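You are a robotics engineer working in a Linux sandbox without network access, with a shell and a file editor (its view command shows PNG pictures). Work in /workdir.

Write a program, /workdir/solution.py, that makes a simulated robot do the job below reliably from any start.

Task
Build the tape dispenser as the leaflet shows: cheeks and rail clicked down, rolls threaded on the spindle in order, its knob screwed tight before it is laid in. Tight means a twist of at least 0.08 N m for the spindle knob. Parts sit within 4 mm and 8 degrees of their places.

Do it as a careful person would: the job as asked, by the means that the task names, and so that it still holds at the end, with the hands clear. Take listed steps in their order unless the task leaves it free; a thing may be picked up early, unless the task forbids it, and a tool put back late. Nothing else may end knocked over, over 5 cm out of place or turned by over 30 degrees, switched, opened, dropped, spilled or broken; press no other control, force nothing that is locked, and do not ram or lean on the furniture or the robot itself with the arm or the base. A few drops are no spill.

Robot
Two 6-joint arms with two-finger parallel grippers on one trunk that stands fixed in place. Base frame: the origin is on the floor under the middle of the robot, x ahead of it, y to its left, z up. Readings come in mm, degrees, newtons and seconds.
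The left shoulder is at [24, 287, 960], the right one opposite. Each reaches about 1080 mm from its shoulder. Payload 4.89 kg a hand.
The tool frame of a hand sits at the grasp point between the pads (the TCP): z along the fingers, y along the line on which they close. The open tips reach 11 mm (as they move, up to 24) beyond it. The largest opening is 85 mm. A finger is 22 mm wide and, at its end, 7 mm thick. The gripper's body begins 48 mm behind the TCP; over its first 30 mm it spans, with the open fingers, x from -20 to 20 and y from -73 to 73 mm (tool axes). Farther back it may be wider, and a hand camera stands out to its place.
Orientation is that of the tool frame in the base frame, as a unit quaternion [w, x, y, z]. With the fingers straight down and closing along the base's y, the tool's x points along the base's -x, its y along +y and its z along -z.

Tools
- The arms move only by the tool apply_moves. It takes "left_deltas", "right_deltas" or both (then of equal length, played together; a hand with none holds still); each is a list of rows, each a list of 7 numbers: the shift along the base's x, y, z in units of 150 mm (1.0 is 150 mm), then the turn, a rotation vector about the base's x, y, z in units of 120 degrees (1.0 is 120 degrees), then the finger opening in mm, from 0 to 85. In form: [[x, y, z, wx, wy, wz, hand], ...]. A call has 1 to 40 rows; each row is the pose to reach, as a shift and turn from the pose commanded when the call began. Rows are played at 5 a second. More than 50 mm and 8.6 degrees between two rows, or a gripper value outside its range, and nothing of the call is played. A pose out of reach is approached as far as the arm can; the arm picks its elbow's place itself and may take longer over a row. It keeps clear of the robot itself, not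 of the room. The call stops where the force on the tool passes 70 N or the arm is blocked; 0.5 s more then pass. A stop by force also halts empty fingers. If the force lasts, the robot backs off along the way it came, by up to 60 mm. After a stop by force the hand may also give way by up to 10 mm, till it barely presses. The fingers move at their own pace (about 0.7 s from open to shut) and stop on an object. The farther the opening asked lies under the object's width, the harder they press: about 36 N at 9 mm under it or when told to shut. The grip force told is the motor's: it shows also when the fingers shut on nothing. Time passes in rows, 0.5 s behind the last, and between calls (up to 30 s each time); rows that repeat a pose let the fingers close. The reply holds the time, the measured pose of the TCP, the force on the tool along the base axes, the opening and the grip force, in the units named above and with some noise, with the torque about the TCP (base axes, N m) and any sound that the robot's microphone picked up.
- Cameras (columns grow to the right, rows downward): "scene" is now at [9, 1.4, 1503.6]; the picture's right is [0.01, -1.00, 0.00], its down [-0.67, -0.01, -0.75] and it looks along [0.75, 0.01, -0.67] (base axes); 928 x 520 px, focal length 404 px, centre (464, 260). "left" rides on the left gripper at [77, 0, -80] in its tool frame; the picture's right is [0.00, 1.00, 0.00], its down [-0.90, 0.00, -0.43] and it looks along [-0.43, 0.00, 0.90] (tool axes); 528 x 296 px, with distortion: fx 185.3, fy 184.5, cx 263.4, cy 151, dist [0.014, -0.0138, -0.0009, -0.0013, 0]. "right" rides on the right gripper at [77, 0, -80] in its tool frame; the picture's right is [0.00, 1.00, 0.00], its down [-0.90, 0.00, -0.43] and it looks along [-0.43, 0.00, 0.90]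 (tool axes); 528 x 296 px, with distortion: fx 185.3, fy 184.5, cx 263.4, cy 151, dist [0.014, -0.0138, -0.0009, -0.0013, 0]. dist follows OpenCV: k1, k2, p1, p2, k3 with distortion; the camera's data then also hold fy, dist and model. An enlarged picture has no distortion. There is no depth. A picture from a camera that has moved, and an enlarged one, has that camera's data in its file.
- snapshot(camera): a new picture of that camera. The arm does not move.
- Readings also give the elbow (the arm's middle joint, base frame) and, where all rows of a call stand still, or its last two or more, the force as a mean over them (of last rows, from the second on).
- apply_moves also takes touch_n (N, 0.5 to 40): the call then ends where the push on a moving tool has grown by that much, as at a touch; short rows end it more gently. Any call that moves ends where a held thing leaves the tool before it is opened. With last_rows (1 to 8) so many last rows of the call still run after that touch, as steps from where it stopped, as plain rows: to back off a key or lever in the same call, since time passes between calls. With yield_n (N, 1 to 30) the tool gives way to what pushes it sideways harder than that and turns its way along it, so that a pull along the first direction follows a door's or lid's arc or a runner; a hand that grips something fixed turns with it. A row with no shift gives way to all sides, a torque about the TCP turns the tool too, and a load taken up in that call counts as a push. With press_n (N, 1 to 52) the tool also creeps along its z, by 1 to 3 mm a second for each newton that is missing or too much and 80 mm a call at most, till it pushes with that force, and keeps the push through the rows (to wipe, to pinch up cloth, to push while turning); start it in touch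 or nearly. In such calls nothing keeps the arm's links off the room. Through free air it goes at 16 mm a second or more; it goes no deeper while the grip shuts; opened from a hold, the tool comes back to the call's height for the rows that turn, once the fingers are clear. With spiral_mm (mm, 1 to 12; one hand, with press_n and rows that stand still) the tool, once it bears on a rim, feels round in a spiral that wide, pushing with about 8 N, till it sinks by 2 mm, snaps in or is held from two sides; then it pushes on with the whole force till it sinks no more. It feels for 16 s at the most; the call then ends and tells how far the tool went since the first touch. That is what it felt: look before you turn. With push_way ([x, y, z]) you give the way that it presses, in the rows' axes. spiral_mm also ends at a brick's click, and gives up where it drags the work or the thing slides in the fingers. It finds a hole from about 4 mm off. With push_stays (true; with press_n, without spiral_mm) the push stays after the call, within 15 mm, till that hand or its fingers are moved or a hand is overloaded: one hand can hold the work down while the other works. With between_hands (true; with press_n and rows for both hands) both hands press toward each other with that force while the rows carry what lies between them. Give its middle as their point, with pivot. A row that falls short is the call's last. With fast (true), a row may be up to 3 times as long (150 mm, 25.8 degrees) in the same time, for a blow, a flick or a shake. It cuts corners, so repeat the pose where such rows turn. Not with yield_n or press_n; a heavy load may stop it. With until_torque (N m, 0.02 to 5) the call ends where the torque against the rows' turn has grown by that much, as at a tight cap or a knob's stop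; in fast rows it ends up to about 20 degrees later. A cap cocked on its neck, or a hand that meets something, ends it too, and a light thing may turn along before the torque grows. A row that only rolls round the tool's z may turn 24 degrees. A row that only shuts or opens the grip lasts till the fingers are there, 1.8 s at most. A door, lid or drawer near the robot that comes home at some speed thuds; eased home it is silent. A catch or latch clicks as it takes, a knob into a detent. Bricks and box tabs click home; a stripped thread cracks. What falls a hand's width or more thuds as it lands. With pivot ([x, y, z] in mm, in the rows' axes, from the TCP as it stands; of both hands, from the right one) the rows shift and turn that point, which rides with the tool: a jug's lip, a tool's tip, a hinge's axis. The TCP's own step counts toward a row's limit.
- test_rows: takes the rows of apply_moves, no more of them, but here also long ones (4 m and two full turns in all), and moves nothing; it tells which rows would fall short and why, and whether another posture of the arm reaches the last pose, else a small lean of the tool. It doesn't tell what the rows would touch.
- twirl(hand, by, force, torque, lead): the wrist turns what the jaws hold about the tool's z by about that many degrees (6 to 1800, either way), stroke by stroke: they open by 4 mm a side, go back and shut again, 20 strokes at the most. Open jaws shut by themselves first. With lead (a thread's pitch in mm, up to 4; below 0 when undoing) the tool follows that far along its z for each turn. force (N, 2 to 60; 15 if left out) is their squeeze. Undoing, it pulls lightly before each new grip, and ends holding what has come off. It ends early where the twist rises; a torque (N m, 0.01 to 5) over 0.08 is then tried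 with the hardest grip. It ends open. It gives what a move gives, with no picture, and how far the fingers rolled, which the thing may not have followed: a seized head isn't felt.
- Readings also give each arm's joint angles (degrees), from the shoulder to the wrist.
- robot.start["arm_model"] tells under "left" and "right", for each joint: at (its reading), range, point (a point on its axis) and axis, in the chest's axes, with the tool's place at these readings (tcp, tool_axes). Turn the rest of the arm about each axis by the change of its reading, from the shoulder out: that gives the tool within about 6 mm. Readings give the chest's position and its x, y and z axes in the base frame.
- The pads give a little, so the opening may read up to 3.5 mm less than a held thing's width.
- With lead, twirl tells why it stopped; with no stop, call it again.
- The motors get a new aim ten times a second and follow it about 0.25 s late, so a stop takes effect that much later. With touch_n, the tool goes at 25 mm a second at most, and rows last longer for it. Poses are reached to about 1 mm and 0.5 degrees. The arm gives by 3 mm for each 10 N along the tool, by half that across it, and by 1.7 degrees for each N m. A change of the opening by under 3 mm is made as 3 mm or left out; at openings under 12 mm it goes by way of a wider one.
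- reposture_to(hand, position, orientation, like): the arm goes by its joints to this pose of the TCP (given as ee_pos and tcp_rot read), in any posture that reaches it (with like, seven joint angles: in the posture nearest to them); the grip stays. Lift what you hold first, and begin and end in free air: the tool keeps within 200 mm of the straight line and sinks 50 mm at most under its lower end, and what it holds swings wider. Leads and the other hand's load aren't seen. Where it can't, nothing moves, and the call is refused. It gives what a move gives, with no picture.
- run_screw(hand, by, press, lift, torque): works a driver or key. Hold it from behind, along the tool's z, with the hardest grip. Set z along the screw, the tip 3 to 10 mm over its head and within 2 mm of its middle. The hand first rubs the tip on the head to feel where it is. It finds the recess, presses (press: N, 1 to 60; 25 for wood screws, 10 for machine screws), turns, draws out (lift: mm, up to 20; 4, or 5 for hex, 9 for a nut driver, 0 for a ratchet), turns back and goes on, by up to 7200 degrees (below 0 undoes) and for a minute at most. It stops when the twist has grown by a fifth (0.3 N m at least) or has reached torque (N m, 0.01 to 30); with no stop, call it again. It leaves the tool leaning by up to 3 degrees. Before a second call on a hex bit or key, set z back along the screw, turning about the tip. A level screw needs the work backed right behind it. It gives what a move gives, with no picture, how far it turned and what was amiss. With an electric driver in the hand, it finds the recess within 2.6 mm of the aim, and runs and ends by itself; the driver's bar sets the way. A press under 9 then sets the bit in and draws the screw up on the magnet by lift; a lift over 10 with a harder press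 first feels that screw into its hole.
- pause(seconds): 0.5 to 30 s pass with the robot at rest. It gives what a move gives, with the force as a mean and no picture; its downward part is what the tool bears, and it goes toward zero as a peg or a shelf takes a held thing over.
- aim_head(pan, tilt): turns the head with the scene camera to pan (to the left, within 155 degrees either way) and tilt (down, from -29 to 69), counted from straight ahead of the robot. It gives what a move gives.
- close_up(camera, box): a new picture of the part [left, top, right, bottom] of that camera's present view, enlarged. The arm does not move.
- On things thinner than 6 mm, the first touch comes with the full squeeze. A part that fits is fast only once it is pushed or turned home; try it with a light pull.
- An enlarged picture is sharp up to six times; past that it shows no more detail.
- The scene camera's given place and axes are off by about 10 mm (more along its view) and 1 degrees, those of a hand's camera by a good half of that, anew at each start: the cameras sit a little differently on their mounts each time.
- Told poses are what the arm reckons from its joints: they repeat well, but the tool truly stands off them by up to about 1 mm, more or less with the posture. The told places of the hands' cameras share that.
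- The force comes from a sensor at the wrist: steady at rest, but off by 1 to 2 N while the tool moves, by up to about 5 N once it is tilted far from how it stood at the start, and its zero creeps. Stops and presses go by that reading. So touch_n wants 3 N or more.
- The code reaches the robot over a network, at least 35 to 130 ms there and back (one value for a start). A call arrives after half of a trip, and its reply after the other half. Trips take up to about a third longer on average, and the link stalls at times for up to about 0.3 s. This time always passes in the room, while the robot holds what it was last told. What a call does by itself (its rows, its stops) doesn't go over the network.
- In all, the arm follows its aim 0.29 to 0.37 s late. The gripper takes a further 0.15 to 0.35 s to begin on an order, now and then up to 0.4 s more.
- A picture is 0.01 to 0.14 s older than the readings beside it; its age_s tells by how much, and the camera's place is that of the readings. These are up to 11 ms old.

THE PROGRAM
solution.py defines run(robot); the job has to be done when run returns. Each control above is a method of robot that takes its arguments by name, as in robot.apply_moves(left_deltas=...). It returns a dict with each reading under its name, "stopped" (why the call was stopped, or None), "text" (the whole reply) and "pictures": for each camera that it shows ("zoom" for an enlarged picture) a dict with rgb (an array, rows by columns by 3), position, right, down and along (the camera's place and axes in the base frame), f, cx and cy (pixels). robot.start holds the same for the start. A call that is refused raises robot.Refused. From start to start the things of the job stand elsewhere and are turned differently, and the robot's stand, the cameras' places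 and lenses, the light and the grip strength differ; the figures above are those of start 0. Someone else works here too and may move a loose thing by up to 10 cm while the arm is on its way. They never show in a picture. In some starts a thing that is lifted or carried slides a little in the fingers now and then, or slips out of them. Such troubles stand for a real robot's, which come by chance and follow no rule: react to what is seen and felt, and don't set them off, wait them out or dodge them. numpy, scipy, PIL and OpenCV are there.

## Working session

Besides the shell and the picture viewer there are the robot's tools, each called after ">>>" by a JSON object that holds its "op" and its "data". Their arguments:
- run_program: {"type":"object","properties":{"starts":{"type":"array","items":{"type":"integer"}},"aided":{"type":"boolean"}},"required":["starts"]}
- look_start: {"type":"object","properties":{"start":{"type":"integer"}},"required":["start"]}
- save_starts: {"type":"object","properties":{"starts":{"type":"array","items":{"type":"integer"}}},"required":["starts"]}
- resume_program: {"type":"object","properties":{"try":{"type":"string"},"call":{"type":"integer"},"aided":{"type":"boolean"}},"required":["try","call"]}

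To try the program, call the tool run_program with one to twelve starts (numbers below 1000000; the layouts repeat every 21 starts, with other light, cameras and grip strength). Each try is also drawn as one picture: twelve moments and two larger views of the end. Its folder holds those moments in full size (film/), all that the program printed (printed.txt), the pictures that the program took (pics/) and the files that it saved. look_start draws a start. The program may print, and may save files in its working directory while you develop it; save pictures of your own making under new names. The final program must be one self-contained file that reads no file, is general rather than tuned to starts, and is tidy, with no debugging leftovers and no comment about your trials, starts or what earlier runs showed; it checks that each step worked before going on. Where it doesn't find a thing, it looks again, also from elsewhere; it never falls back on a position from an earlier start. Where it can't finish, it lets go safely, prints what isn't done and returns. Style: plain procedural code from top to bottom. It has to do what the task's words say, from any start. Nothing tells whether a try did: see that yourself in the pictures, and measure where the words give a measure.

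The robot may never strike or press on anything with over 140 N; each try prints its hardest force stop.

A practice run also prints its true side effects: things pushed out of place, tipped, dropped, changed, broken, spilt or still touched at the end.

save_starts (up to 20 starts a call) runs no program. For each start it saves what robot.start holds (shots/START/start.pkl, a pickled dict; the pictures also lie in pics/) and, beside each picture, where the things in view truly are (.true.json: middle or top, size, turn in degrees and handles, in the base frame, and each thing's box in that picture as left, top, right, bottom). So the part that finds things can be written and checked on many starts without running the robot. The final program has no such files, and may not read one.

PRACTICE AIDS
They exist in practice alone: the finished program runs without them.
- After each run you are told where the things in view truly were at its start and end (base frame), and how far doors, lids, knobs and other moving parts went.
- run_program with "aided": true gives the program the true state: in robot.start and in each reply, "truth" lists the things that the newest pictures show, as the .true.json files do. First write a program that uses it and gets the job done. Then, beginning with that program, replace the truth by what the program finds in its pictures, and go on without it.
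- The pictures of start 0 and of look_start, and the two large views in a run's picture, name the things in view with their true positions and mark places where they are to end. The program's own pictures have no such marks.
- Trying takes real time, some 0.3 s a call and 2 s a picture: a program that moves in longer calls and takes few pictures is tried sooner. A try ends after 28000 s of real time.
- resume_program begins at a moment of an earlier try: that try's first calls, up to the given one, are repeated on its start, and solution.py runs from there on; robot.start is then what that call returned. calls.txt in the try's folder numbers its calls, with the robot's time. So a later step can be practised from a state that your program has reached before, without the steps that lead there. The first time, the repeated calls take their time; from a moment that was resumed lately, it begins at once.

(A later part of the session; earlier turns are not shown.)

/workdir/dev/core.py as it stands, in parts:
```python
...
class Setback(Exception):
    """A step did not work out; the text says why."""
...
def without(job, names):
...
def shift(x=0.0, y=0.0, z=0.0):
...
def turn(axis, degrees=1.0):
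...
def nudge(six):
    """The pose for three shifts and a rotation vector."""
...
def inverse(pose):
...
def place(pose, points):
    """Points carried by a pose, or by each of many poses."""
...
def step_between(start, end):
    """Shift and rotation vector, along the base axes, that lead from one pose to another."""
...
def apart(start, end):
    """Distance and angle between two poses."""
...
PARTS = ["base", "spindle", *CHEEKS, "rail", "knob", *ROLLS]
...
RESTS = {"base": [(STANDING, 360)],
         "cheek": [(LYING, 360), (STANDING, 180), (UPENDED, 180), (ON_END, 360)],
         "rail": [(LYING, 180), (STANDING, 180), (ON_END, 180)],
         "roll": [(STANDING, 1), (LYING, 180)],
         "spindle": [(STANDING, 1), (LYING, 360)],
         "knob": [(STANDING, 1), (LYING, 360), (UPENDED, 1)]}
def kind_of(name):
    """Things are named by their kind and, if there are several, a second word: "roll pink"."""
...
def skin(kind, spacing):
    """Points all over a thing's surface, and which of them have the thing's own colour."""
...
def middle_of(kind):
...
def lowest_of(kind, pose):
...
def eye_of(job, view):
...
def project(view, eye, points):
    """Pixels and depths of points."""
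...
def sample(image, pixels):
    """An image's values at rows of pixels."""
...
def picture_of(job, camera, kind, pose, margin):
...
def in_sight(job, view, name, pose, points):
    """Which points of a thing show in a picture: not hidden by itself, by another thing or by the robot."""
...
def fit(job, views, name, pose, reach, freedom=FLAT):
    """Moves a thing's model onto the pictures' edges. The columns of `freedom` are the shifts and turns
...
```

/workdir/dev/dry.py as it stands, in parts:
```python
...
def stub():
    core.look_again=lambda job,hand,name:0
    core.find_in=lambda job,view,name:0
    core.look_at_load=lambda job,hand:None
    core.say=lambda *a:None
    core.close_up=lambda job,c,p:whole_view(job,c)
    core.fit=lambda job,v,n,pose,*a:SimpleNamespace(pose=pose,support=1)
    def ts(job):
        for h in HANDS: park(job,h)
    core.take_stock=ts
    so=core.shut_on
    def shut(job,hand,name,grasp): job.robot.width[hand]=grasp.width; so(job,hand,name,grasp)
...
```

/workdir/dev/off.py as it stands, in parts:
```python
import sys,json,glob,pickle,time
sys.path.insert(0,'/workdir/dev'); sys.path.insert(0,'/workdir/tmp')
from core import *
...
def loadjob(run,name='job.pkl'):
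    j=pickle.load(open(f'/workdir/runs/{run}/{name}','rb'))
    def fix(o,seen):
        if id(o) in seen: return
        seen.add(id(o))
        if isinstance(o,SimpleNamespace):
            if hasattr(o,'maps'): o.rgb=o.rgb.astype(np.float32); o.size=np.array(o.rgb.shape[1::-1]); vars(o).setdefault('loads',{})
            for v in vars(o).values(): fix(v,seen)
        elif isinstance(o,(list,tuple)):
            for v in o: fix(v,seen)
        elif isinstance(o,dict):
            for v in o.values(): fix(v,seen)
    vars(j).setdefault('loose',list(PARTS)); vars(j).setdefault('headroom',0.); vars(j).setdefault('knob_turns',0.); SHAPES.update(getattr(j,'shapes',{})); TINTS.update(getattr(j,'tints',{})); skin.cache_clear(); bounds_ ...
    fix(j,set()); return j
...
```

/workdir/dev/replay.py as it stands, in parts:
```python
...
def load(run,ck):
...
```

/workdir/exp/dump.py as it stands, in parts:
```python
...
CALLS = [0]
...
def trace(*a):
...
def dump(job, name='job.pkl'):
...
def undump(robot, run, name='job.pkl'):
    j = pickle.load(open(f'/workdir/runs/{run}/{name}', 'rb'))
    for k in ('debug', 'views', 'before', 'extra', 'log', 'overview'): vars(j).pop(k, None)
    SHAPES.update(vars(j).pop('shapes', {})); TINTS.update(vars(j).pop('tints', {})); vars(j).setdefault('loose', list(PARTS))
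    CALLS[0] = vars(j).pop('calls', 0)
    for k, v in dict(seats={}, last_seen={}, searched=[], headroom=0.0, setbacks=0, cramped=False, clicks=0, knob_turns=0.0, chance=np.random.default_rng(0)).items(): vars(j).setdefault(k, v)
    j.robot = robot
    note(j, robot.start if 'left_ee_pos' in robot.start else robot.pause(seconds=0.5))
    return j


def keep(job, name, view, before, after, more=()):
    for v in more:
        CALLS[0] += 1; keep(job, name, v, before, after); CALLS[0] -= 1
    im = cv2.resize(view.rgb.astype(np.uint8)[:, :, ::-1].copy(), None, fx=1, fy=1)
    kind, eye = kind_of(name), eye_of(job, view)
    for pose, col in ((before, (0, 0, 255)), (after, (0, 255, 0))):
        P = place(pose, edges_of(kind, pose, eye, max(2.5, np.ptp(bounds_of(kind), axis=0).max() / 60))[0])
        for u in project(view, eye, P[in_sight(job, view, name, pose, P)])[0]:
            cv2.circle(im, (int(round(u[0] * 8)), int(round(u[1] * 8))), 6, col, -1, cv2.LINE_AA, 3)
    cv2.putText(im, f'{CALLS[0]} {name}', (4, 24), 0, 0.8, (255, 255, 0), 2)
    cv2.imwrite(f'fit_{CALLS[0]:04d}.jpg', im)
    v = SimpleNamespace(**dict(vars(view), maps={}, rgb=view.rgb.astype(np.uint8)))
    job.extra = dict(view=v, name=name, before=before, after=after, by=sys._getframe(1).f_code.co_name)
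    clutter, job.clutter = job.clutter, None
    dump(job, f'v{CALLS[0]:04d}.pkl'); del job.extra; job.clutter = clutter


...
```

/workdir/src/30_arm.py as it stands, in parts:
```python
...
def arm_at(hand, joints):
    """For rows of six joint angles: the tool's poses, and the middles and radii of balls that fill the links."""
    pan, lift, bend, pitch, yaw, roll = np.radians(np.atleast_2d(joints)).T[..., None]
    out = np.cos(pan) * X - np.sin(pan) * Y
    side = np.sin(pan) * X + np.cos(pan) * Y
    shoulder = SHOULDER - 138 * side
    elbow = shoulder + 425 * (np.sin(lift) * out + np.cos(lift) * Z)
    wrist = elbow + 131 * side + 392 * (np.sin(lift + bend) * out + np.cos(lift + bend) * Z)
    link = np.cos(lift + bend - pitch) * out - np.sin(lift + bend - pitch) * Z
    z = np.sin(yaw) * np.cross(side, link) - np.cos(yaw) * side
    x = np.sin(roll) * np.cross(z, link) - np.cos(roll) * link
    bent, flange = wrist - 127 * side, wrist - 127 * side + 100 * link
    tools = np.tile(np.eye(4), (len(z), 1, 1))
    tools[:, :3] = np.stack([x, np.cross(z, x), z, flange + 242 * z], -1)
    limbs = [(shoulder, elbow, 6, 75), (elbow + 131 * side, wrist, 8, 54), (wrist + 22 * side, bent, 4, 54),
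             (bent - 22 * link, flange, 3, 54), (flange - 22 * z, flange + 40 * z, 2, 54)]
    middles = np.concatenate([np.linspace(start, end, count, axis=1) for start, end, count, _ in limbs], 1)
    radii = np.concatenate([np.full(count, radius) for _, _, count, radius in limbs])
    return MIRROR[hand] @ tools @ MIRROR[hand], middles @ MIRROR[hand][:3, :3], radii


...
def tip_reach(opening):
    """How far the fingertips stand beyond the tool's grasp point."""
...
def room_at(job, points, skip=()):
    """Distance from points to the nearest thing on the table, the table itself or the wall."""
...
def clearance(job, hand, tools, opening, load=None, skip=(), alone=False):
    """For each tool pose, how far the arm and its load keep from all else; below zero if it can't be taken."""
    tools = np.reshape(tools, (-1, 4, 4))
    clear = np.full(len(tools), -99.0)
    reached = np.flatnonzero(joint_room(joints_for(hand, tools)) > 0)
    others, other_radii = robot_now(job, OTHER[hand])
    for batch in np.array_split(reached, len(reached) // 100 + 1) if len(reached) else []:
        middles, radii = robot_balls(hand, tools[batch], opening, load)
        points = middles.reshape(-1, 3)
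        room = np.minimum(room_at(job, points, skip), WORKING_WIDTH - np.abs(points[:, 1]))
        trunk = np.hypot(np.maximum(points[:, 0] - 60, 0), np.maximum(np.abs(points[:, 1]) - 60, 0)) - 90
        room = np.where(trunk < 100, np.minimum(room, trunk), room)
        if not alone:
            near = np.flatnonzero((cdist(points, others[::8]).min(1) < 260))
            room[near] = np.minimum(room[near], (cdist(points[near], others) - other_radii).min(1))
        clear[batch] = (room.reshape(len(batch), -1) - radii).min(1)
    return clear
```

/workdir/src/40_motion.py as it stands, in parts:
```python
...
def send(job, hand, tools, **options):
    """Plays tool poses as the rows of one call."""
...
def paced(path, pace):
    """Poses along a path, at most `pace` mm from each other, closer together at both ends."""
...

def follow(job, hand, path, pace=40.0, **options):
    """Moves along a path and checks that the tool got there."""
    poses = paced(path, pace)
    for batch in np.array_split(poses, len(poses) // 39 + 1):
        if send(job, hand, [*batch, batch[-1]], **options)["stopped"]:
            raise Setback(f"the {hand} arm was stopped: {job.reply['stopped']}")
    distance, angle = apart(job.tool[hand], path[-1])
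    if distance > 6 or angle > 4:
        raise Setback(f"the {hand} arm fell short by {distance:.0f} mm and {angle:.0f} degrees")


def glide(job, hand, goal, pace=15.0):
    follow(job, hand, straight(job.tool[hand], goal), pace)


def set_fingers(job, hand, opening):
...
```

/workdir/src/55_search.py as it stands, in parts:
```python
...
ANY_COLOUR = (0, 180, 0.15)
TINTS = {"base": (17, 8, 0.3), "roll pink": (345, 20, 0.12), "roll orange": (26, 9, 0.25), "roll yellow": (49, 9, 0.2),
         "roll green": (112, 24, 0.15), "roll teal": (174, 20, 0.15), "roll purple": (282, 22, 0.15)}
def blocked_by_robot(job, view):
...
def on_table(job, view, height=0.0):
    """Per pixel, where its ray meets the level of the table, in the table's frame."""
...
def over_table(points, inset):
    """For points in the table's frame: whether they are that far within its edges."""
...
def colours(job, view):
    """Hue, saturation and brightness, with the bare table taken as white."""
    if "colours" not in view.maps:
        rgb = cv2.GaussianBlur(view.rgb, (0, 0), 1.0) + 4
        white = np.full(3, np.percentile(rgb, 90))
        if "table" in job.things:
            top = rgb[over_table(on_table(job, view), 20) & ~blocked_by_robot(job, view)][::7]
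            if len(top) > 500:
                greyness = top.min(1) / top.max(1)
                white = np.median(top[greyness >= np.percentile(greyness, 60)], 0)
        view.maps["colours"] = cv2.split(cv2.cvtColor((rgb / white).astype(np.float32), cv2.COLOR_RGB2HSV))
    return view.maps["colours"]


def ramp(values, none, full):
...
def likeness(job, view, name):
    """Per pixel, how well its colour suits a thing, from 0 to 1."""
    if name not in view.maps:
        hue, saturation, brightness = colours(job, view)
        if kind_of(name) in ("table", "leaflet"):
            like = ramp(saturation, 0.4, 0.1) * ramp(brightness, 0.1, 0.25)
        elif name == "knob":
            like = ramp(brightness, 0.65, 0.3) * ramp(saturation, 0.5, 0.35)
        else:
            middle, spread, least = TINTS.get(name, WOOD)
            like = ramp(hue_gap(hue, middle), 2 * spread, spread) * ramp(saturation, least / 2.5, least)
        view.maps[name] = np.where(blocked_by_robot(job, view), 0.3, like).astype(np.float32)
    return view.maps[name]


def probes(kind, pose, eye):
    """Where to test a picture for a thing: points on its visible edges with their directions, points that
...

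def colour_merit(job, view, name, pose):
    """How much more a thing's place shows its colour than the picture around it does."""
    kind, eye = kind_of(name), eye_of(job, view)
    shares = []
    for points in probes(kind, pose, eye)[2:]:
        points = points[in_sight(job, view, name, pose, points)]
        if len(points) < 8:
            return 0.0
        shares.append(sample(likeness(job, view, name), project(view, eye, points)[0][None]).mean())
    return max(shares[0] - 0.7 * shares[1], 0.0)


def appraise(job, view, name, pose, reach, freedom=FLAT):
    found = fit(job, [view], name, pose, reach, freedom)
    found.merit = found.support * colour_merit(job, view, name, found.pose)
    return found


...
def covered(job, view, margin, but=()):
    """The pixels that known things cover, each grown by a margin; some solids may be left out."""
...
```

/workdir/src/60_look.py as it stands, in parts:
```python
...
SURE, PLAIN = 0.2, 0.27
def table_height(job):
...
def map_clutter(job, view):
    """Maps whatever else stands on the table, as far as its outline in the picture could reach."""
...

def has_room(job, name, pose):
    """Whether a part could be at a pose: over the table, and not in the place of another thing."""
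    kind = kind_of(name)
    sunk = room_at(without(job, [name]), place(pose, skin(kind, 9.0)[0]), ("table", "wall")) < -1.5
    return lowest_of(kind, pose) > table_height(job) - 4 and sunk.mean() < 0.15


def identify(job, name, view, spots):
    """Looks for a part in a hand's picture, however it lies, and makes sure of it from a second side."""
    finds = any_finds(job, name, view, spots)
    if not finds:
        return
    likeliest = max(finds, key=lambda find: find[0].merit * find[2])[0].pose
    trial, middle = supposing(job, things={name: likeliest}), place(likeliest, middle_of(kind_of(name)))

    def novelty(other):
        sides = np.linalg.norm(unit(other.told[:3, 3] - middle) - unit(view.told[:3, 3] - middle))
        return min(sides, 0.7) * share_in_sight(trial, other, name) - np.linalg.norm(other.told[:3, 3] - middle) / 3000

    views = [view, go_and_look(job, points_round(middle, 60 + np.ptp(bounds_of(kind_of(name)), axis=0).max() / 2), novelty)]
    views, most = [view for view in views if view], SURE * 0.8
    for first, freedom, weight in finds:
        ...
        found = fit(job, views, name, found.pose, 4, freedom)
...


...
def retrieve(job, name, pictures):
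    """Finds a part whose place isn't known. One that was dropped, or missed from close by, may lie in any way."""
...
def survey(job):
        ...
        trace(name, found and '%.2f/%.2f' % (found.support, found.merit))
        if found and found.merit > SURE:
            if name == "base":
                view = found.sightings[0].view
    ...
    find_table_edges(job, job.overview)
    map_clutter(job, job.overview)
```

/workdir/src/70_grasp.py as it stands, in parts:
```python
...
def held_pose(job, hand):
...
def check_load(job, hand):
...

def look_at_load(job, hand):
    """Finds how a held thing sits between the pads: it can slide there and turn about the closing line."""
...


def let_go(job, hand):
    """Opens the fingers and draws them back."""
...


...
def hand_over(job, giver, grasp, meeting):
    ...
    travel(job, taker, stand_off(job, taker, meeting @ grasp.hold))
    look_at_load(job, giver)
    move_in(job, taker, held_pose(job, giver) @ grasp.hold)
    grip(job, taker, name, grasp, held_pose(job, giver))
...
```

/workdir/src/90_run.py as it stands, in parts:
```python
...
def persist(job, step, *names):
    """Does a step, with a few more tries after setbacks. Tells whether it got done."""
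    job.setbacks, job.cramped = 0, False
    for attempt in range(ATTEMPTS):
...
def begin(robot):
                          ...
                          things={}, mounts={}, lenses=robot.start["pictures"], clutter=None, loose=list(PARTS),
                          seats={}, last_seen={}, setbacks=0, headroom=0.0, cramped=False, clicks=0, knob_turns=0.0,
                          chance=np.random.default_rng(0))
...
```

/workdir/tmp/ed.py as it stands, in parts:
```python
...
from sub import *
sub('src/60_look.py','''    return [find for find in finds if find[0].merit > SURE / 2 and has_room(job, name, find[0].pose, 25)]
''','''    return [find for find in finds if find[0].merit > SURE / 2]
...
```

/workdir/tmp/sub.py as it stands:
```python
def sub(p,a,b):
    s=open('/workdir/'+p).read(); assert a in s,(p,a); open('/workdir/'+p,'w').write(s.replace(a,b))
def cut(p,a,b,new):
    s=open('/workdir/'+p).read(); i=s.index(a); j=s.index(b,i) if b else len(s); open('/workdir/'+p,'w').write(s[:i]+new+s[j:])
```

```bash
cd /workdir; cat > tmp/p1.py <<'E'
import sys; sys.path.insert(0,'/workdir/tmp')
from sub import *
sub('src/55_search.py','''ramp(saturation, least / 2.5, least)
''','''ramp(saturation, least / 2.5, least)
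            if name == "roll pink":
                glare = ramp(brightness, 1.02, 1.1) * ramp(saturation, 0.2, 0.1)
                like = np.maximum(like, 0.6 * glare)
''')
sub('tmp/a4.py',"[(345,20,0.12),(340,25,0.08),(335,25,0.06),(335,30,0.05)]","[(345,20,0.12),(340,22,0.10)]")
sub('tmp/a4.py',"'out S'","'V',np.round(np.percentile(g(V,inner),[20,50,80]),2),np.round(np.percentile(g(V,outer),[20,50,80]),2),'out S'")
E
python tmp/p1.py; python build.py exp/dump.py; OMP_NUM_THREADS=1 python tmp/a4.py
```

```text
2295 lines
028_start0 in H [-47. -28. -11.] S [0.08 0.15 0.3 ] V [0.8  1.03 1.1 ] [0.73 0.92 0.98] out S [0.04 0.08] ['0.43/0.31', '0.43/0.32']
028_start1 in H [-21. -14.  -8.] S [0.15 0.21 0.33] V [0.67 0.9  1.03] [0.65 0.82 0.87] out S [0.09 0.31] ['0.44/0.33', '0.44/0.34']
028_start12 in H [-28. -21. -14.] S [0.12 0.17 0.3 ] V [0.79 0.97 1.04] [0.61 0.86 0.91] out S [0.06 0.09] ['0.39/0.32', '0.39/0.32']
028_start13 in H [-69. -12.  -6.] S [0.16 0.22 0.31] V [0.69 0.94 1.06] [0.43 0.74 0.86] out S [0.13 0.16] ['0.38/0.31', '0.38/0.32']
028_start17 in H [-31. -26. -21.] S [0.08 0.15 0.23] V [0.99 1.11 1.18] [0.68 0.99 1.01] out S [0.04 0.05] ['0.36/0.28', '0.36/0.29']
028_start2 in H [-22. -15. -11.] S [0.22 0.29 0.37] V [0.81 1.04 1.17] [0.56 0.68 0.71] out S [0.08 0.13] ['0.32/0.24', '0.32/0.23']
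031_start4 in H [-29. -19. -12.] S [0.12 0.17 0.29] V [0.82 0.98 1.07] [0.58 0.86 0.92] out S [0.08 0.11] ['0.35/0.27', '0.35/0.27']
031_start6 in H [-103.  -76.  -14.] S [0.04 0.06 0.2 ] V [0.77 0.95 1.02] [0.73 0.8  0.97] out S [0.08 0.09] ['0.42/0.12', '0.42/0.13']
031_start7 in H [-20. -17. -13.] S [0.2  0.26 0.35] V [1.07 1.35 1.5 ] [0.51 0.84 0.94] out S [0.03 0.06] ['0.31/0.28', '0.31/0.28']
031_start8 in H [21. 22. 23.] S [0.61 0.62 0.64] V [0.2  0.22 0.22] [0.2  0.21 0.22] out S [0.63 0.64] ['0.00/0.00', '0.00/0.00']
```

```bash
cd /workdir; cat > tmp/p1.py <<'E'
import sys; sys.path.insert(0,'/workdir/tmp')
from sub import *
sub('src/55_search.py','''            if name == "roll pink":
                glare = ramp(brightness, 1.02, 1.1) * ramp(saturation, 0.2, 0.1)
                like = np.maximum(like, 0.6 * glare)
''','')
sub('src/55_search.py','''            top = rgb[over_table(on_table(job, view), 20) & ~blocked_by_robot(job, view)][::7]
''','''            top = rgb[over_table(on_table(job, view), 20) & ~blocked_by_robot(job, view) & ~covered(job, view, 0)][::7]
''')
E
python tmp/p1.py; python build.py exp/dump.py; OMP_NUM_THREADS=1 python tmp/a4.py; python - <<'E'
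import cv2,numpy as np
im=cv2.imread('/workdir/runs/031_start6/pics/006_zoom.png'); c=im[230:295,365:480]
print(im[262,385][::-1],im[262,410][::-1],im[252,398][::-1],im[278,398][::-1],im[262,370][::-1], im[200,330][::-1])
cv2.imwrite('/workdir/tmp/m.png',cv2.resize(c,None,fx=6,fy=6,interpolation=cv2.INTER_NEAREST))
E
```

```text
2292 lines
028_start0 in H [-44. -26. -10.] S [0.08 0.16 0.3 ] V [0.78 1.   1.07] [0.7  0.89 0.95] out S [0.05 0.09] ['0.43/0.29', '0.43/0.31']
028_start1 in H [-21. -13.  -8.] S [0.15 0.21 0.34] V [0.66 0.89 1.01] [0.63 0.8  0.86] out S [0.1  0.32] ['0.44/0.33', '0.44/0.33']
028_start12 in H [-27. -20. -14.] S [0.12 0.17 0.3 ] V [0.79 0.97 1.03] [0.61 0.86 0.9 ] out S [0.06 0.09] ['0.39/0.32', '0.39/0.32']
028_start13 in H [-18. -12.  -9.] S [0.15 0.21 0.3 ] V [0.72 0.98 1.1 ] [0.45 0.77 0.9 ] out S [0.11 0.15] ['0.38/0.30', '0.38/0.31']
028_start17 in H [-31. -25. -20.] S [0.08 0.15 0.23] V [0.97 1.08 1.16] [0.67 0.96 0.98] out S [0.04 0.05] ['0.36/0.27', '0.36/0.28']
028_start2 in H [-23. -16. -11.] S [0.22 0.29 0.37] V [0.84 1.07 1.21] [0.58 0.71 0.74] out S [0.08 0.13] ['0.32/0.23', '0.32/0.23']
031_start4 in H [-28. -19. -11.] S [0.12 0.17 0.29] V [0.81 0.98 1.06] [0.58 0.86 0.91] out S [0.09 0.11] ['0.35/0.27', '0.35/0.27']
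031_start6 in H [-93. -62. -13.] S [0.04 0.06 0.21] V [0.77 0.95 1.01] [0.73 0.8  0.97] out S [0.09 0.1 ] ['0.42/0.11', '0.42/0.11']
031_start7 in H [-19. -16. -11.] S [0.2  0.26 0.35] V [1.07 1.35 1.5 ] [0.51 0.84 0.94] out S [0.02 0.06] ['0.31/0.28', '0.31/0.28']
031_start8 in H [21. 22. 23.] S [0.62 0.63 0.64] V [0.2  0.21 0.22] [0.19 0.2  0.21] out S [0.63 0.64] ['0.00/0.00', '0.00/0.00']
[255 253 255] [248 230 241] [255 255 255] [255 254 255] [255 255 250] [255 255 249]
```

View /workdir/tmp/m.png

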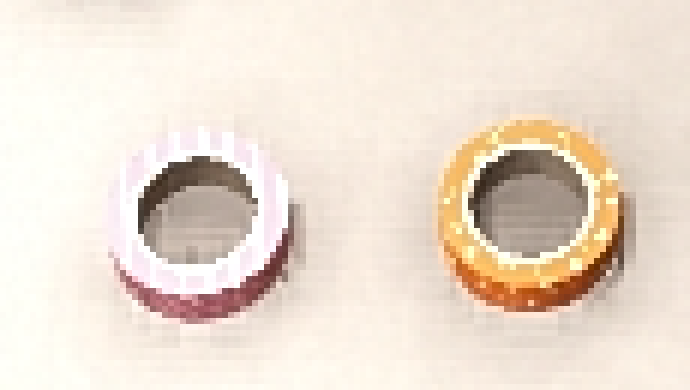

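```bash
cd /workdir; cat > tmp/p1.py <<'E'
import sys; sys.path.insert(0,'/workdir/tmp')
from sub import *
cut('src/55_search.py','def colour_merit','def appraise','''def colour_merit(job, view, name, pose):
    """How much more a thing's place shows its colour than the picture around it does. Glare on it counts little."""
    eye = eye_of(job, view)
    inner, outer = [project(view, eye, points[in_sight(job, view, name, pose, points)])[0][None]
                    for points in probes(kind_of(name), pose, eye)[2:]]
    if min(inner.shape[1], outer.shape[1]) < 8:
        return 0.0
    like, glare = likeness(job, view, name), ramp(sample(view.rgb, inner).min(2), 205, 230)
    return max(np.average(sample(like, inner), weights=1 - 0.8 * glare) - 0.7 * sample(like, outer).mean(), 0.0)


''')
sub('src/55_search.py','''            top = rgb[over_table(on_table(job, view), 20) & ~blocked_by_robot(job, view) & ~covered(job, view, 0)][::7]
''','''            top = rgb[over_table(on_table(job, view), 20) & ~blocked_by_robot(job, view)][::7]
''')
sub('src/55_search.py','"roll pink": (345, 20, 0.12)','"roll pink": (340, 22, 0.1)')
sub('src/60_look.py','''        if found and found.merit > SURE:
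            if name''','''        if found and (found.merit > SURE or found.merit > SURE / 2 and found.support > 0.3):
            if name''')
sub('src/60_look.py','''    map_clutter(job, job.overview)
''','''    map_clutter(job, job.overview)
    for name in [name for name in PARTS if name not in job.things]:
        retrieve(job, name, pictures)
        map_clutter(job, job.overview)
''')
cut('src/60_look.py','def has_room','def identify','''def has_room(job, name, pose):
    """Whether a part could be at a pose: over the table, and not in the place of another thing. A part that
    rests as it is handed out may itself have been taken for clutter."""
    kind, others = kind_of(name), without(job, [name])
    if abs(pose[2, :3] @ RESTS[kind][0][0][2, :3]) > 0.999:
        others.clutter = None
    sunk = room_at(others, place(pose, skin(kind, 9.0)[0]), ("table", "wall")) < -1.5
    return lowest_of(kind, pose) > table_height(job) - 4 and sunk.mean() < 0.15


''')
# thicker forearm, learned girth
sub('src/30_arm.py','''    limbs = [(shoulder, elbow, 6, 75), (elbow + 131 * side, wrist, 8, 54), (wrist + 22 * side, bent, 4, 54),
             (bent - 22 * link, flange, 3, 54), (flange - 22 * z, flange + 40 * z, 2, 54)]''','''    limbs = [(shoulder, elbow, 6, 75), (elbow + 131 * side, wrist, 8, 54), (wrist + 22 * side, wrist, 2, 68),
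             (wrist - 40 * side, bent, 3, 54), (bent - 22 * link, flange, 3, 54), (flange - 22 * z, flange + 40 * z, 2, 54)]''')
sub('src/30_arm.py','''        clear[batch] = (room.reshape(len(batch), -1) - radii).min(1)''','''        clear[batch] = (room.reshape(len(batch), -1) - radii - job.girth * (radii > 50)).min(1)''')
cut('src/40_motion.py','def follow','def glide','''def follow(job, hand, path, pace=40.0, **options):
    """Moves along a path and checks that the tool got there. If the arm was held up, it keeps farther off next time."""
    poses = paced(path, pace)
    for batch in np.array_split(poses, len(poses) // 39 + 1):
        stopped = send(job, hand, [*batch, batch[-1]], **options)["stopped"]
        if stopped:
            job.girth += 8 * ("blocked" in stopped)
            raise Setback(f"the {hand} arm was stopped: {stopped}")
    distance, angle = apart(job.tool[hand], path[-1])
    if distance > 6 or angle > 4:
        job.girth += 8
        raise Setback(f"the {hand} arm fell short by {distance:.0f} mm and {angle:.0f} degrees")


''')
sub('src/90_run.py','job.setbacks, job.cramped = 0, False','job.setbacks, job.girth, job.cramped = 0, 0.0, False')
sub('src/90_run.py','headroom=0.0, cramped','headroom=0.0, girth=0.0, cramped')
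sub('exp/dump.py','clicks=0,','clicks=0, girth=0.0,')
sub('dev/dry.py','clicks=0,','clicks=0,girth=0.,')
sub('dev/off.py',"vars(j).setdefault('headroom',0.);","vars(j).setdefault('headroom',0.); vars(j).setdefault('girth',0.);")
E
python tmp/p1.py; python build.py exp/dump.py; OMP_NUM_THREADS=1 python tmp/a4.py | sed 's/in H.*out S//'; (OMP_NUM_THREADS=1 python dev/dry.py 0 1 2 3 4 5 6 7 8 9 10 11 12 13 14 15 16 17 18 19 > tmp/dry.txt 2>&1 &)
cat > tmp/a5.py <<'E'
import sys; sys.path.insert(0,'/workdir/dev')
from off import *
np.set_printoptions(suppress=True,precision=1,linewidth=200)
for f in sorted(glob.glob('/workdir/runs/031*/v*.pkl')):
    j=pickle.load(open(f,'rb'))
    if j.extra['by']!='look_at_load' or kind_of(j.extra['name']) not in('rail','cheek'): continue
    run,fn=f.split('/')[-2:]
    job=loadjob(run,fn); v=job.extra['view']; name=job.extra['name']; pose=job.extra['before']; tool=job.tool[v.camera]
    freedom=np.zeros((6,4)); freedom[:3,:3],freedom[3:,3]=tool[:3,:3],tool[:3,1]
    pad=tool@shift(z=tip_reach(job.opening[v.camera])-6)
    out=[]
    for ang,reach in [(0,3),(0,6),(0,10),(0,15),(-8,3),(-4,3),(4,3),(8,3)]:
        r=fit(job,[v],name,pad@turn(Y,ang)@inverse(pad)@pose,reach,freedom)
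        d=inverse(pad)@r.pose@inverse(pose)@pad; m,s=step_between(np.eye(4),d)
        out.append('%.2f(%4.1f %4.1f %5.1f)'%(r.support,m[0],m[2],s[1]))
    print(run[4:].replace('start',''),fn[2:5],name[:5],' '.join(out))
E
OMP_NUM_THREADS=1 python tmp/a5.py
```

```text
2300 lines
028_start0  [0.04 0.08] ['0.43/0.33', '0.43/0.35']
028_start1  [0.09 0.31] ['0.44/0.33', '0.44/0.34']
028_start12  [0.06 0.09] ['0.39/0.33', '0.39/0.33']
028_start13  [0.13 0.16] ['0.38/0.31', '0.38/0.32']
028_start17  [0.04 0.05] ['0.36/0.30', '0.36/0.31']
028_start2  [0.08 0.13] ['0.32/0.24', '0.32/0.23']
031_start4  [0.08 0.11] ['0.35/0.27', '0.35/0.27']
031_start6  [0.08 0.09] ['0.42/0.24', '0.42/0.25']
031_start7  [0.03 0.06] ['0.31/0.28', '0.31/0.28']
031_start8  [0.63 0.64] ['0.00/0.00', '0.00/0.00']
4 043 cheek 0.66(-0.1 -3.3  -0.6) 0.66(-0.1 -3.3  -0.6) 0.66(-0.1 -3.3  -0.6) 0.68(-0.1 -3.3  -0.5) 0.66(-0.1 -3.3  -0.7) 0.66(-0.1 -3.3  -0.6) 0.66(-0.1 -3.3  -0.6) 0.66(-0.1 -3.3  -0.5)
4 050 cheek 0.62( 2.3 -0.6   0.3) 0.62( 2.3 -0.7   0.3) 0.63( 2.4 -0.7   0.3) 0.63( 2.4 -0.7   0.3) 0.56( 3.1 -0.7  -7.5) 0.62( 2.3 -0.6   0.3) 0.62( 2.3 -0.6   0.3) 0.56( 2.6 -1.7   6.2)
4 078 cheek 0.68( 2.8 -2.9  -0.0) 0.68( 2.9 -2.9  -0.0) 0.68( 2.9 -2.9  -0.0) 0.70( 2.9 -2.9  -0.0) 0.67( 2.8 -2.8  -0.0) 0.68( 2.8 -2.9  -0.0) 0.68( 2.8 -2.9  -0.0) 0.44( 1.4  1.3   5.6)
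4 094 cheek 0.70( 2.8 -1.0  -1.3) 0.70( 2.8 -1.0  -1.3) 0.70( 2.8 -1.0  -1.3) 0.71( 2.8 -1.0  -1.3) 0.70( 2.8 -1.0  -1.3) 0.70( 2.8 -1.0  -1.3) 0.70( 2.8 -1.1  -1.3) 0.70( 2.8 -1.1  -1.1)
4 101 cheek 0.57( 2.4 -2.2   0.1) 0.58( 2.5 -2.3   0.0) 0.59( 2.5 -2.3   0.0) 0.61( 2.5 -2.3   0.0) 0.53( 3.0  0.4  -6.8) 0.57( 2.5 -2.2   0.1) 0.57( 2.4 -2.2   0.1) 0.60( 2.1 -1.7   0.4)
4 134 rail 0.61(-0.3  3.6  -1.5) 0.61(-0.2  2.8  -2.1) 0.63(-0.1 -2.3  -6.3) 0.66(-0.1 -2.2  -6.3) 0.62(-0.1 -2.2  -6.6) 0.62(-0.1 -2.2  -6.4) 0.61(-0.4  4.1  -0.7) 0.47(-0.5  5.9   6.2)
4 141 rail 0.59(-1.1  0.7   0.0) 0.60(-1.2  1.0  -0.7) 0.61(-1.2  1.0  -0.8) 0.63(-1.2  1.0  -1.0) 0.57(-1.3  2.1  -6.0) 0.60(-1.2  1.4  -2.7) 0.59(-0.7 -0.1   2.1) 0.59(-1.5 -0.2   4.0)
6 118 cheek 0.63(-1.3 -2.2  -0.7) 0.63(-1.3 -2.2  -0.7) 0.64(-1.3 -2.2  -0.7) 0.66(-1.3 -2.2  -0.6) 0.63(-1.4 -2.1  -1.3) 0.63(-1.3 -2.2  -0.8) 0.63(-1.3 -2.2  -0.7) 0.63(-1.3 -2.2  -0.5)
6 125 cheek 0.66( 0.5 -2.5   1.1) 0.66( 0.5 -2.5   1.1) 0.66( 0.5 -2.5   1.1) 0.67( 0.5 -2.5   1.1) 0.49( 1.2  0.1  -5.8) 0.65( 0.6 -2.5   1.1) 0.65( 0.5 -2.5   1.1) 0.66( 0.5 -2.5   1.1)
6 192 cheek 0.60(-0.3 -1.7  -0.9) 0.60(-0.3 -1.7  -0.9) 0.62(-0.3 -1.7  -0.9) 0.65(-0.3 -1.8  -0.7) 0.59(-0.4 -1.5  -2.4) 0.60(-0.4 -1.6  -1.0) 0.61(-0.3 -1.7  -0.8) 0.60(-0.3 -1.7  -0.6)
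6 199 cheek 0.64( 0.7 -2.5   1.9) 0.64( 0.7 -2.5   1.9) 0.64( 0.7 -2.5   1.9) 0.66( 0.6 -2.5   1.9) 0.51( 1.8 -1.2  -5.6) 0.64( 0.7 -2.6   1.8) 0.64( 0.7 -2.5   1.9) 0.64( 0.7 -2.5   1.9)
6 264 rail 0.57( 2.0 -0.1  -0.4) 0.70( 4.3 -4.0   0.9) 0.71( 4.6 -4.4   1.0) 0.70( 4.6 -4.4   1.0) 0.58( 0.8  0.6  -8.4) 0.58( 1.4  0.2  -4.4) 0.58( 2.0  0.6   3.2) 0.62( 2.7  0.3   7.1)
6 272 rail 0.64( 1.2  1.4   2.0) 0.66( 1.5 -0.6   0.9) 0.66( 1.3  0.5   1.5) 0.71( 1.5 -0.5   0.9) 0.64( 0.9  1.5   1.4) 0.64( 1.2  1.1   1.6) 0.63( 1.7  1.5   2.8) 0.61( 1.3  0.9   5.3)
8 077 cheek 0.64( 1.3 -0.6   0.3) 0.65( 1.3 -0.6   0.3) 0.65( 1.3 -0.6   0.3) 0.67( 1.3 -0.6   0.3) 0.64( 1.2 -0.5   0.3) 0.64( 1.2 -0.6   0.3) 0.64( 1.3 -0.6   0.3) 0.64( 1.3 -0.6   0.3)
8 084 cheek 0.65( 0.6  0.5   0.5) 0.65( 0.6  0.5   0.6) 0.65( 0.3  0.4  -0.5) 0.66( 2.2  0.8   5.2) 0.59(-1.1 -1.1  -7.5) 0.64(-0.2  0.1  -2.7) 0.63( 1.3  0.7   2.9) 0.57(-0.7  0.8   8.1)
8 113 cheek 0.66( 0.6 -1.0  -0.4) 0.67( 0.7 -1.0  -0.3) 0.67( 0.7 -1.0  -0.4) 0.68( 0.7 -1.0  -0.3) 0.67( 0.6 -1.0  -0.4) 0.66( 0.6 -1.0  -0.4) 0.66( 0.6 -1.0  -0.4) 0.67( 0.6 -1.0  -0.4)
8 120 cheek 0.63( 2.1  1.0   0.3) 0.63( 2.1  1.0   0.3) 0.64( 2.1  1.0   0.4) 0.57( 0.2 11.6  25.9) 0.64( 2.1  1.0   0.3) 0.63( 2.1  1.0   0.3) 0.56( 1.9  1.1   7.4) 0.55( 2.0  1.1   7.3)
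8 150 rail 0.63(-3.0  3.9  -0.5) 0.63( 2.4 -3.3  -6.9) 0.62( 0.1  0.6 -13.4) 0.65( 0.1  0.8 -14.3) 0.59(-3.4  5.0  -7.8) 0.61(-3.0  4.2  -4.8) 0.63(-2.5  3.1   2.6) 0.64(-1.9  2.0   5.3)
8 166 rail 0.50(-1.1  3.6  -1.1) 0.48( 1.5  0.9  -5.8) 0.52(-1.8  4.5  -5.7) 0.55(-3.6  6.5  -3.3) 0.51(-1.8  4.6  -6.3) 0.51(-3.2  6.0  -4.0) 0.47(-1.9  4.3   1.9) 0.48( 0.7  0.9   7.1)
8 173 rail 0.56( 0.2 -1.2   3.5) 0.58(-0.5 -1.0   5.3) 0.53( 5.0 -5.7   0.1) 0.57( 3.1 -4.0   2.2) 0.44( 3.7 -2.6  -7.3) 0.52( 2.0 -2.2  -0.7) 0.58(-0.5 -1.0   5.3) 0.56(-0.9 -1.0   6.9)
8 194 rail 0.63(-0.6  6.7  -0.8) 0.65(-1.5  1.7  -6.8) 0.66(-2.5  2.8  -6.2) 0.64(-0.2  4.9  -2.4) 0.65(-3.1  3.4  -4.7) 0.63(-0.3  6.0  -2.2) 0.66(-5.3  5.7   0.1) 0.65(-3.7  4.0  -1.1)
8 201 rail 0.54( 0.6  4.9   1.2) 0.56( 0.5  5.2   1.5) 0.54(-1.1 -10.8 -12.1) 0.59(-1.6 -10.9 -12.9) 0.54(-0.9  4.1   0.2) 0.55( 0.9  5.0   1.7) 0.57( 1.4  5.0   2.2) 0.57( 1.7  4.6   3.9)
```

```bash
cd /workdir; cat > tmp/p1.py <<'E'
import sys; sys.path.insert(0,'/workdir/tmp')
from sub import *
cut('src/70_grasp.py','def look_at_load','def let_go','''def slide_of(job, hand, views, reach):
    """One guess at how a held thing has slid between the pads and turned about the closing line, with its worth.
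    What the pictures hardly show, such as a move along the line of sight, is taken to be small."""
    load, tool, pose = job.load[hand], job.tool[hand], held_pose(job, hand)
    freedom, middle = np.zeros((6, 4)), shift(*middle_of(kind_of(load.name)))
    freedom[:3, :3], freedom[3:, 3] = tool[:3, :3], tool[:3, 1]
    found = fit(job, views, load.name, pose, reach, freedom)
    if not found.sightings:
        return 0.0, pose
    seen = freedom.T @ np.concatenate(step_between(pose @ middle, found.pose @ middle))
    rates = np.vstack([edges.rates * (edges.trust / edges.scale)[:, None] for edges in found.sightings])
    shown = 30 * len(found.sightings) * rates.T @ rates / len(rates)
    x, _, z = np.radians((load.grip @ middle)[:3, 3] - (tip_reach(load.width) - 6) * Z)
    unusual = np.array([[1, 0, 0, -z], [0, 1, 0, 0], [0, 0, 1, x], [0, 0, 0, 1]]) / 2
    slide = np.zeros(4)
    for _ in range(4):
        slide = np.linalg.solve(shown + unusual.T @ unusual * 4 / (4 + np.sum((unusual @ slide) ** 2)), shown @ seen)
    worth = found.support - np.linalg.norm(unusual @ slide) / 80 - (seen - slide) @ shown @ (seen - slide) / 100
    centre = shift(*(pose @ middle)[:3, 3])
    return worth, centre @ nudge(freedom @ slide) @ inverse(centre) @ pose


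def look_at_load(job, hand, *helpers):
    """Finds how a held thing sits in the hand, with that hand's camera and those of any helpers."""
    check_load(job, hand)
    load, before = job.load[hand], held_pose(job, hand)
    views = [picture_of(job, camera, kind_of(load.name), before, 10) for camera in (hand, *helpers)]
    worth, pose = max([slide_of(job, hand, views, reach) for reach in (3, 6, 10, 15)], key=lambda guess: guess[0])
    keep(job, load.name, views[0], before, pose, views[1:])
    trace("in hand", load.name, round(worth, 2), round(job.opening[hand], 1),
          np.round(np.ravel(step_between(load.grip @ shift(*middle_of(kind_of(load.name))), inverse(job.tool[hand]) @ pose @ shift(*middle_of(kind_of(load.name))))), 1)[[0, 1, 2, 4]])
    load.grip = inverse(job.tool[hand]) @ pose


''')
sub('src/70_grasp.py','    look_at_load(job, giver)\n','    look_at_load(job, giver, taker)\n')
sub('exp/dump.py','''        CALLS[0] += 1; keep(job, name, v, before, after); CALLS[0] -= 1''','''        CALLS[0] -= 1; keep(job, name, v, before, after); CALLS[0] += 1''')
E
python tmp/p1.py; python build.py exp/dump.py; cat > tmp/a5.py <<'E'
import sys; sys.path.insert(0,'/workdir/dev')
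from off import *
np.set_printoptions(suppress=True,precision=1,linewidth=200)
for f in sorted(glob.glob('/workdir/runs/03[01]*/v*.pkl')):
    j=pickle.load(open(f,'rb'))
    if j.extra['by']!='look_at_load': continue
    if kind_of(j.extra['name']) not in sys.argv[1:]: continue
    run,fn=f.split('/')[-2:]
    job=loadjob(run,fn); v=job.extra['view']; name=job.extra['name']; pose=job.extra['before']; tool=job.tool[v.camera]
    pad=tool@shift(z=tip_reach(job.opening[v.camera])-6)
    out=[]; rs=[slide_of(job,v.camera,[v],reach) for reach in (3,6,10,15)]; b=max(r[0] for r in rs)
    for w,p in rs:
        d=inverse(pad)@p@inverse(pose)@pad; m,s=step_between(np.eye(4),d)
        out.append('%s%.2f(%4.1f %4.1f %5.1f)'%('*' if w==b else ' ',w,m[0],m[2],s[1]))
    print(run[4:].replace('start',''),fn[2:5],name[:5],' '.join(out))
E
OMP_NUM_THREADS=1 python tmp/a5.py rail cheek; cat tmp/dry.txt
```

```text
2319 lines
19 210 cheek  0.66( 0.3  0.9  -0.3)  0.66( 0.3  0.9  -0.3)  0.67( 0.3  0.9  -0.3) *0.68( 0.3  0.9  -0.3)
19 235 cheek  0.63( 0.1 -0.4  -0.1)  0.62( 0.1 -0.4  -0.1)  0.63( 0.1 -0.4  -0.1) *0.64( 0.1 -0.4  -0.1)
19 242 cheek  0.64( 0.7  0.8   0.2)  0.64( 0.7  0.8   0.2)  0.64( 0.7  0.8   0.2) *0.65( 0.7  0.8   0.2)
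19 283 cheek  0.58(-0.4 -0.3   0.0)  0.58(-0.4 -0.3   0.0)  0.58(-0.4 -0.3   0.0) *0.60(-0.4 -0.3   0.0)
19 313 rail  0.40( 0.4  2.9   2.4)  0.40( 4.6 -4.3  14.3) *0.44(13.7 -6.5  18.7)  0.30( 4.1  2.9  27.6)
19 320 rail  0.49( 1.5  0.2  -0.1)  0.48(-4.0 -0.6  -0.6)  0.47(-5.7 -1.8  -2.3) *0.64(-2.9 -0.8   0.3)
19 329 rail  0.43(-1.4 -0.9   0.4)  0.53(-0.7 -1.0   0.7)  0.54( 2.8 -1.2   0.0) *0.59( 2.8 -1.2   0.0)
19 336 rail  0.55(-0.1  0.1  -0.1)  0.55(-0.1  0.2  -0.1)  0.55(-0.1  0.0  -0.1) *0.59(-0.1  0.0  -0.1)
19 345 rail  0.46( 0.1  0.3  -0.1)  0.45( 0.0  0.3  -0.1)  0.47( 0.0  0.4  -0.1) *0.51(-0.0  0.3  -0.1)
19 364 rail  0.42(-0.2  0.0  -0.1)  0.43(-0.1 -0.3  -0.3)  0.42( 0.3 -0.7  -0.0) *0.50( 3.7 -27.5  -9.8)
19 373 rail  0.45( 0.3  0.2  -0.2)  0.42( 0.3  0.0  -0.3)  0.38( 0.7 -0.9  -0.2) *0.49( 5.0 -27.9 -11.5)
19 382 rail  0.48(-0.2 -0.1  -0.1)  0.47(-0.1 -0.2  -0.2)  0.32( 1.7  0.3   4.8) *0.49( 4.8 -28.2 -11.8)
19 393 rail *0.53(-0.0 -0.0  -0.3)  0.50( 0.0  0.2   0.1)  0.51( 0.0  0.2   0.1)  0.43( 2.9 -9.9  13.1)
4 043 cheek  0.64(-0.5 -2.7  -0.6)  0.64(-0.5 -2.7  -0.6)  0.64(-0.5 -2.7  -0.6) *0.66(-0.5 -2.7  -0.5)
4 050 cheek  0.61( 1.6  0.0   0.1)  0.61( 1.6  0.0   0.1)  0.61( 1.6  0.0   0.1) *0.62( 1.6  0.0   0.2)
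4 078 cheek  0.66( 1.3 -1.0  -0.6)  0.66( 1.3 -1.0  -0.6)  0.66( 1.3 -1.0  -0.6) *0.68( 1.3 -1.1  -0.6)
4 094 cheek  0.68( 2.4 -0.7  -0.9)  0.68( 2.4 -0.7  -0.9)  0.68( 2.4 -0.7  -0.9) *0.69( 2.4 -0.7  -0.9)
4 101 cheek  0.56( 1.1 -0.4   0.5)  0.56( 1.1 -0.4   0.5)  0.57( 1.1 -0.5   0.5) *0.59( 1.1 -0.5   0.5)
4 134 rail  0.59(-0.2  1.6  -1.1)  0.59(-0.2  1.5  -1.2)  0.59(-0.1 -1.9  -2.5) *0.62(-0.1 -1.9  -2.5)
4 141 rail  0.59(-0.2  0.2   0.1)  0.59(-0.2  0.2   0.0)  0.60(-0.2  0.2   0.0) *0.63(-0.2  0.2   0.0)
6 118 cheek  0.61(-1.4 -1.9  -0.3)  0.61(-1.4 -1.9  -0.3)  0.62(-1.4 -1.9  -0.3) *0.64(-1.4 -1.9  -0.3)
6 125 cheek  0.64(-0.1 -1.8   1.0)  0.64(-0.1 -1.8   1.0)  0.64(-0.1 -1.8   1.0) *0.65(-0.1 -1.8   1.0)
6 192 cheek  0.59(-0.6 -1.2  -0.3)  0.59(-0.5 -1.2  -0.3)  0.60(-0.5 -1.2  -0.3) *0.64(-0.5 -1.2  -0.3)
6 199 cheek  0.62( 0.1 -1.9   1.6)  0.62( 0.1 -1.9   1.6)  0.62( 0.1 -1.9   1.6) *0.64( 0.0 -1.8   1.6)
6 264 rail  0.56( 1.5  0.7  -0.1)  0.67( 2.3 -0.7   0.1) *0.67( 2.5 -0.9   0.2)  0.67( 2.5 -0.9   0.2)
6 272 rail  0.64( 0.7  0.5   0.2)  0.66( 0.9  0.2   0.2)  0.65( 0.8  0.3   0.2) *0.71( 0.9  0.2   0.2)
8 077 cheek  0.64( 0.8  0.0  -0.1)  0.64( 0.8  0.0  -0.1)  0.64( 0.8  0.0  -0.1) *0.67( 0.8  0.0  -0.0)
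8 084 cheek  0.65( 0.4  0.4  -0.1)  0.65( 0.4  0.4  -0.1)  0.65( 0.4  0.4  -0.2) *0.65( 0.4  0.7   0.1)
8 113 cheek  0.65( 0.3 -0.5  -0.3)  0.66( 0.3 -0.6  -0.3)  0.66( 0.3 -0.6  -0.3) *0.67( 0.3 -0.6  -0.3)
8 120 cheek  0.62( 1.7  1.2   0.1)  0.61( 1.7  1.2   0.1) *0.63( 1.7  1.2   0.1)  0.39( 0.4 11.5  25.7)
8 150 rail  0.61(-0.8  0.7   0.5)  0.62(-0.4 -0.3  -0.3)  0.59(-0.9 -0.9  -0.9) *0.62(-0.9 -1.0  -1.1)
8 166 rail  0.48( 0.7  1.5  -0.3)  0.46( 0.9  1.5  -0.5)  0.49( 0.4  2.1  -1.1) *0.51( 0.2  2.2  -1.0)
8 173 rail  0.55( 0.3 -0.5   0.4) *0.56( 0.4 -0.5   0.5)  0.50( 0.7 -1.1   0.8)  0.55( 1.0 -1.4   0.9)
8 194 rail  0.59(-0.3  2.2  -1.4)  0.62(-1.0  1.4  -1.4) *0.62(-1.3  1.6  -1.6)  0.61(-0.3  1.9  -1.3)
8 201 rail  0.52( 0.9  2.0  -0.1) *0.54( 0.9  2.2   0.0)  0.47( 1.3 -2.5  -1.6)  0.52( 1.2 -2.3  -1.7)
0
    move aside spindle left 15 [937. 210. 740.] [0. 0. 1.]
    drag base right -30 65.8 [-41.  11.]
    move aside spindle left 15 [917. 230. 740.] [0. 0. 1.]
    move aside spindle left 45 [737. 249. 762.] [0. 1. 0.]
    OK 24 s cpu 536 s | rail R 30 0.11 | yellow R 52 -0.19 | knob L -66 0.27 | lay in L 30 0.21
1
    OK 16 s cpu 414 s | 
2
    move aside cheek one left -21 [834.  67. 747.] [0. 1. 0.]
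    move aside spindle right 0 [687. -70. 740.] [0. 0. 1.]
```

```bash
cd /workdir; cat > tmp/p1.py <<'E'
import sys; sys.path.insert(0,'/workdir/tmp')
from sub import *
sub('src/70_grasp.py','''    found = fit(job, views, load.name, pose, reach, freedom)
    if not found.sightings:
        return 0.0, pose
    seen = freedom.T @ np.concatenate(step_between(pose @ middle, found.pose @ middle))
''','''    found = fit(job, views, load.name, fit(job, views, load.name, pose, reach, freedom).pose, 2, freedom)
    seen = freedom.T @ np.concatenate(step_between(pose @ middle, found.pose @ middle))
    if not found.sightings or np.linalg.norm(seen[:3]) > 23:
        return 0.0, pose
''')
E
python tmp/p1.py; python build.py exp/dump.py; OMP_NUM_THREADS=1 python tmp/a5.py rail knob spindle roll| awk '{print $1,$2,$3, substr($0,index($0,"*"),24)}' | paste - - -; cat tmp/dry.txt | tail -n +9
```

```text
2319 lines
19 269 roll *0.61(-0.5  0.3   0.2)  	19 313 rail *0.44(13.9 -6.7  18.5)  	19 320 rail *0.57(-2.7 -0.8   0.3)
19 329 rail *0.53( 2.9 -1.0  -0.1)  	19 336 rail *0.55(-0.1  0.1  -0.1)  	19 345 rail *0.46( 0.0  0.3  -0.1)  
19 364 rail *0.42(-0.2 -0.0  -0.1)  	19 373 rail *0.44( 0.3  0.2  -0.2)  	19 382 rail *0.48(-0.2 -0.1  -0.1)  
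19 393 rail *0.53(-0.0 -0.0  -0.3)  	4 134 rail *0.59(-0.2  1.6  -1.1)  	4 141 rail *0.59(-0.2  0.2   0.0)  
4 183 roll *0.63( 2.1 -1.5  -0.9)  	4 201 roll *0.62( 0.9 -1.0  -0.7)  	4 220 roll *0.70( 1.8 -0.9  -0.8)  
4 238 roll *0.63( 1.6 -0.7  -0.8)  	4 256 roll *0.65( 1.6 -0.9  -0.4)	4 274 roll *0.66( 1.3 -1.0  -0.7)  
4 303 knob *0.62( 0.5 -0.9   0.2)  	4 331 spind *0.51(-1.6 -2.4   1.0)  	6 264 rail *0.67( 2.4 -0.9   0.2)  
6 272 rail *0.66( 0.9  0.2   0.2)  	6 347 spind *0.42(-0.6 -1.6   0.6)  	8 150 rail *0.61(-1.0  1.0   0.7)  
8 166 rail *0.49(-0.0  2.4  -1.1)	8 173 rail *0.56( 0.4 -0.6   0.5)  	8 194 rail *0.62(-1.4  1.6  -1.6)  
8 201 rail *0.53( 1.0  2.3   0.2)  	8 229 roll *0.50(-0.3  0.8  -0.8)	8 248 roll *0.64( 0.2  0.1  -0.0)
8 266 roll *0.54( 0.3  0.1  -0.1)  	8 284 roll *0.59(-0.0 -0.5  -0.2)  	8 303 roll *0.59(-0.1 -0.5  -0.2)  
8 321 roll *0.62( 0.3  0.0  -0.2)	8 351 knob *0.55( 0.9 -0.0   0.2)  	8 375 knob *0.61( 0.4  1.9   0.0)  
8 399 knob *0.57( 0.2  1.5  -0.1)  	8 425 knob *0.59(-0.1  0.1   0.0)  	
2
    move aside cheek one left -21 [834.  67. 747.] [0. 1. 0.]
    move aside spindle right 0 [687. -70. 740.] [0. 0. 1.]
    OK 23 s cpu 475 s | two R 30 0.18
```

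```bash
cd /workdir; while pgrep -f dev/dry.py >/dev/null; do sleep 5; done; tail -n +13 tmp/dry.txt | cut -c1-150
```

```text
3
    OK 20 s cpu 400 s | 
4
    OK 18 s cpu 423 s | lay in R -45 0.41
5
    move aside rail left 0 [687.  62. 747.] [0. 1. 0.]
    drag base left -10 65.8 [-42.  -3.]
    OK 25 s cpu 473 s | 
6
    move aside spindle left 0 [507. 172. 740.] [0. 0. 1.]
    OK 25 s cpu 441 s | yellow R -45 0.38 | purple R 38 0.28
7
    move aside knob left -15 [747. -30. 740.] [0. 0. 1.]
    OK 23 s cpu 441 s | 
8
    OK 19 s cpu 408 s | knob R -66 0.47
9
    OK 22 s cpu 429 s | one R 15 0.46 | rail R 30 -0.39
10
    OK 22 s cpu 417 s | 
11
    OK 25 s cpu 430 s | 
12
    OK 21 s cpu 421 s | two R 15 -0.11 | rail R 30 -0.39 | lay in R -45 0.48
13
    move aside knob right 30 [450.  30. 740.] [0. 0. 1.]
    OK 26 s cpu 445 s | one R 0 0.31 | knob L -66 0.09
14
    OK 22 s cpu 416 s | 
15
    OK 20 s cpu 421 s | two R -30 0.12 | lay in R -45 0.49
16
    drag base left 0 65.8 [-42.  -5.]
    move aside spindle left 0 [687. 190. 740.] [0. 0. 1.]
    move aside knob right 0 [807. -70. 740.] [0. 0. 1.]
    OK 29 s cpu 486 s | two L -30 -0.12
17
    move aside roll green right 0 [ 737. -160.  740.] [0. 0. 1.]
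    drag base right -20 65.8 [-42.   2.]
    OK 22 s cpu 445 s | 
18
    move aside spindle left 0 [394. 130. 740.] [0. 0. 1.]
    OK 23 s cpu 417 s | rail R -45 0.39 | orange R 52 0.48 | knob L -66 0.47
19
    OK 22 s cpu 405 s | knob R -73 0.42
```

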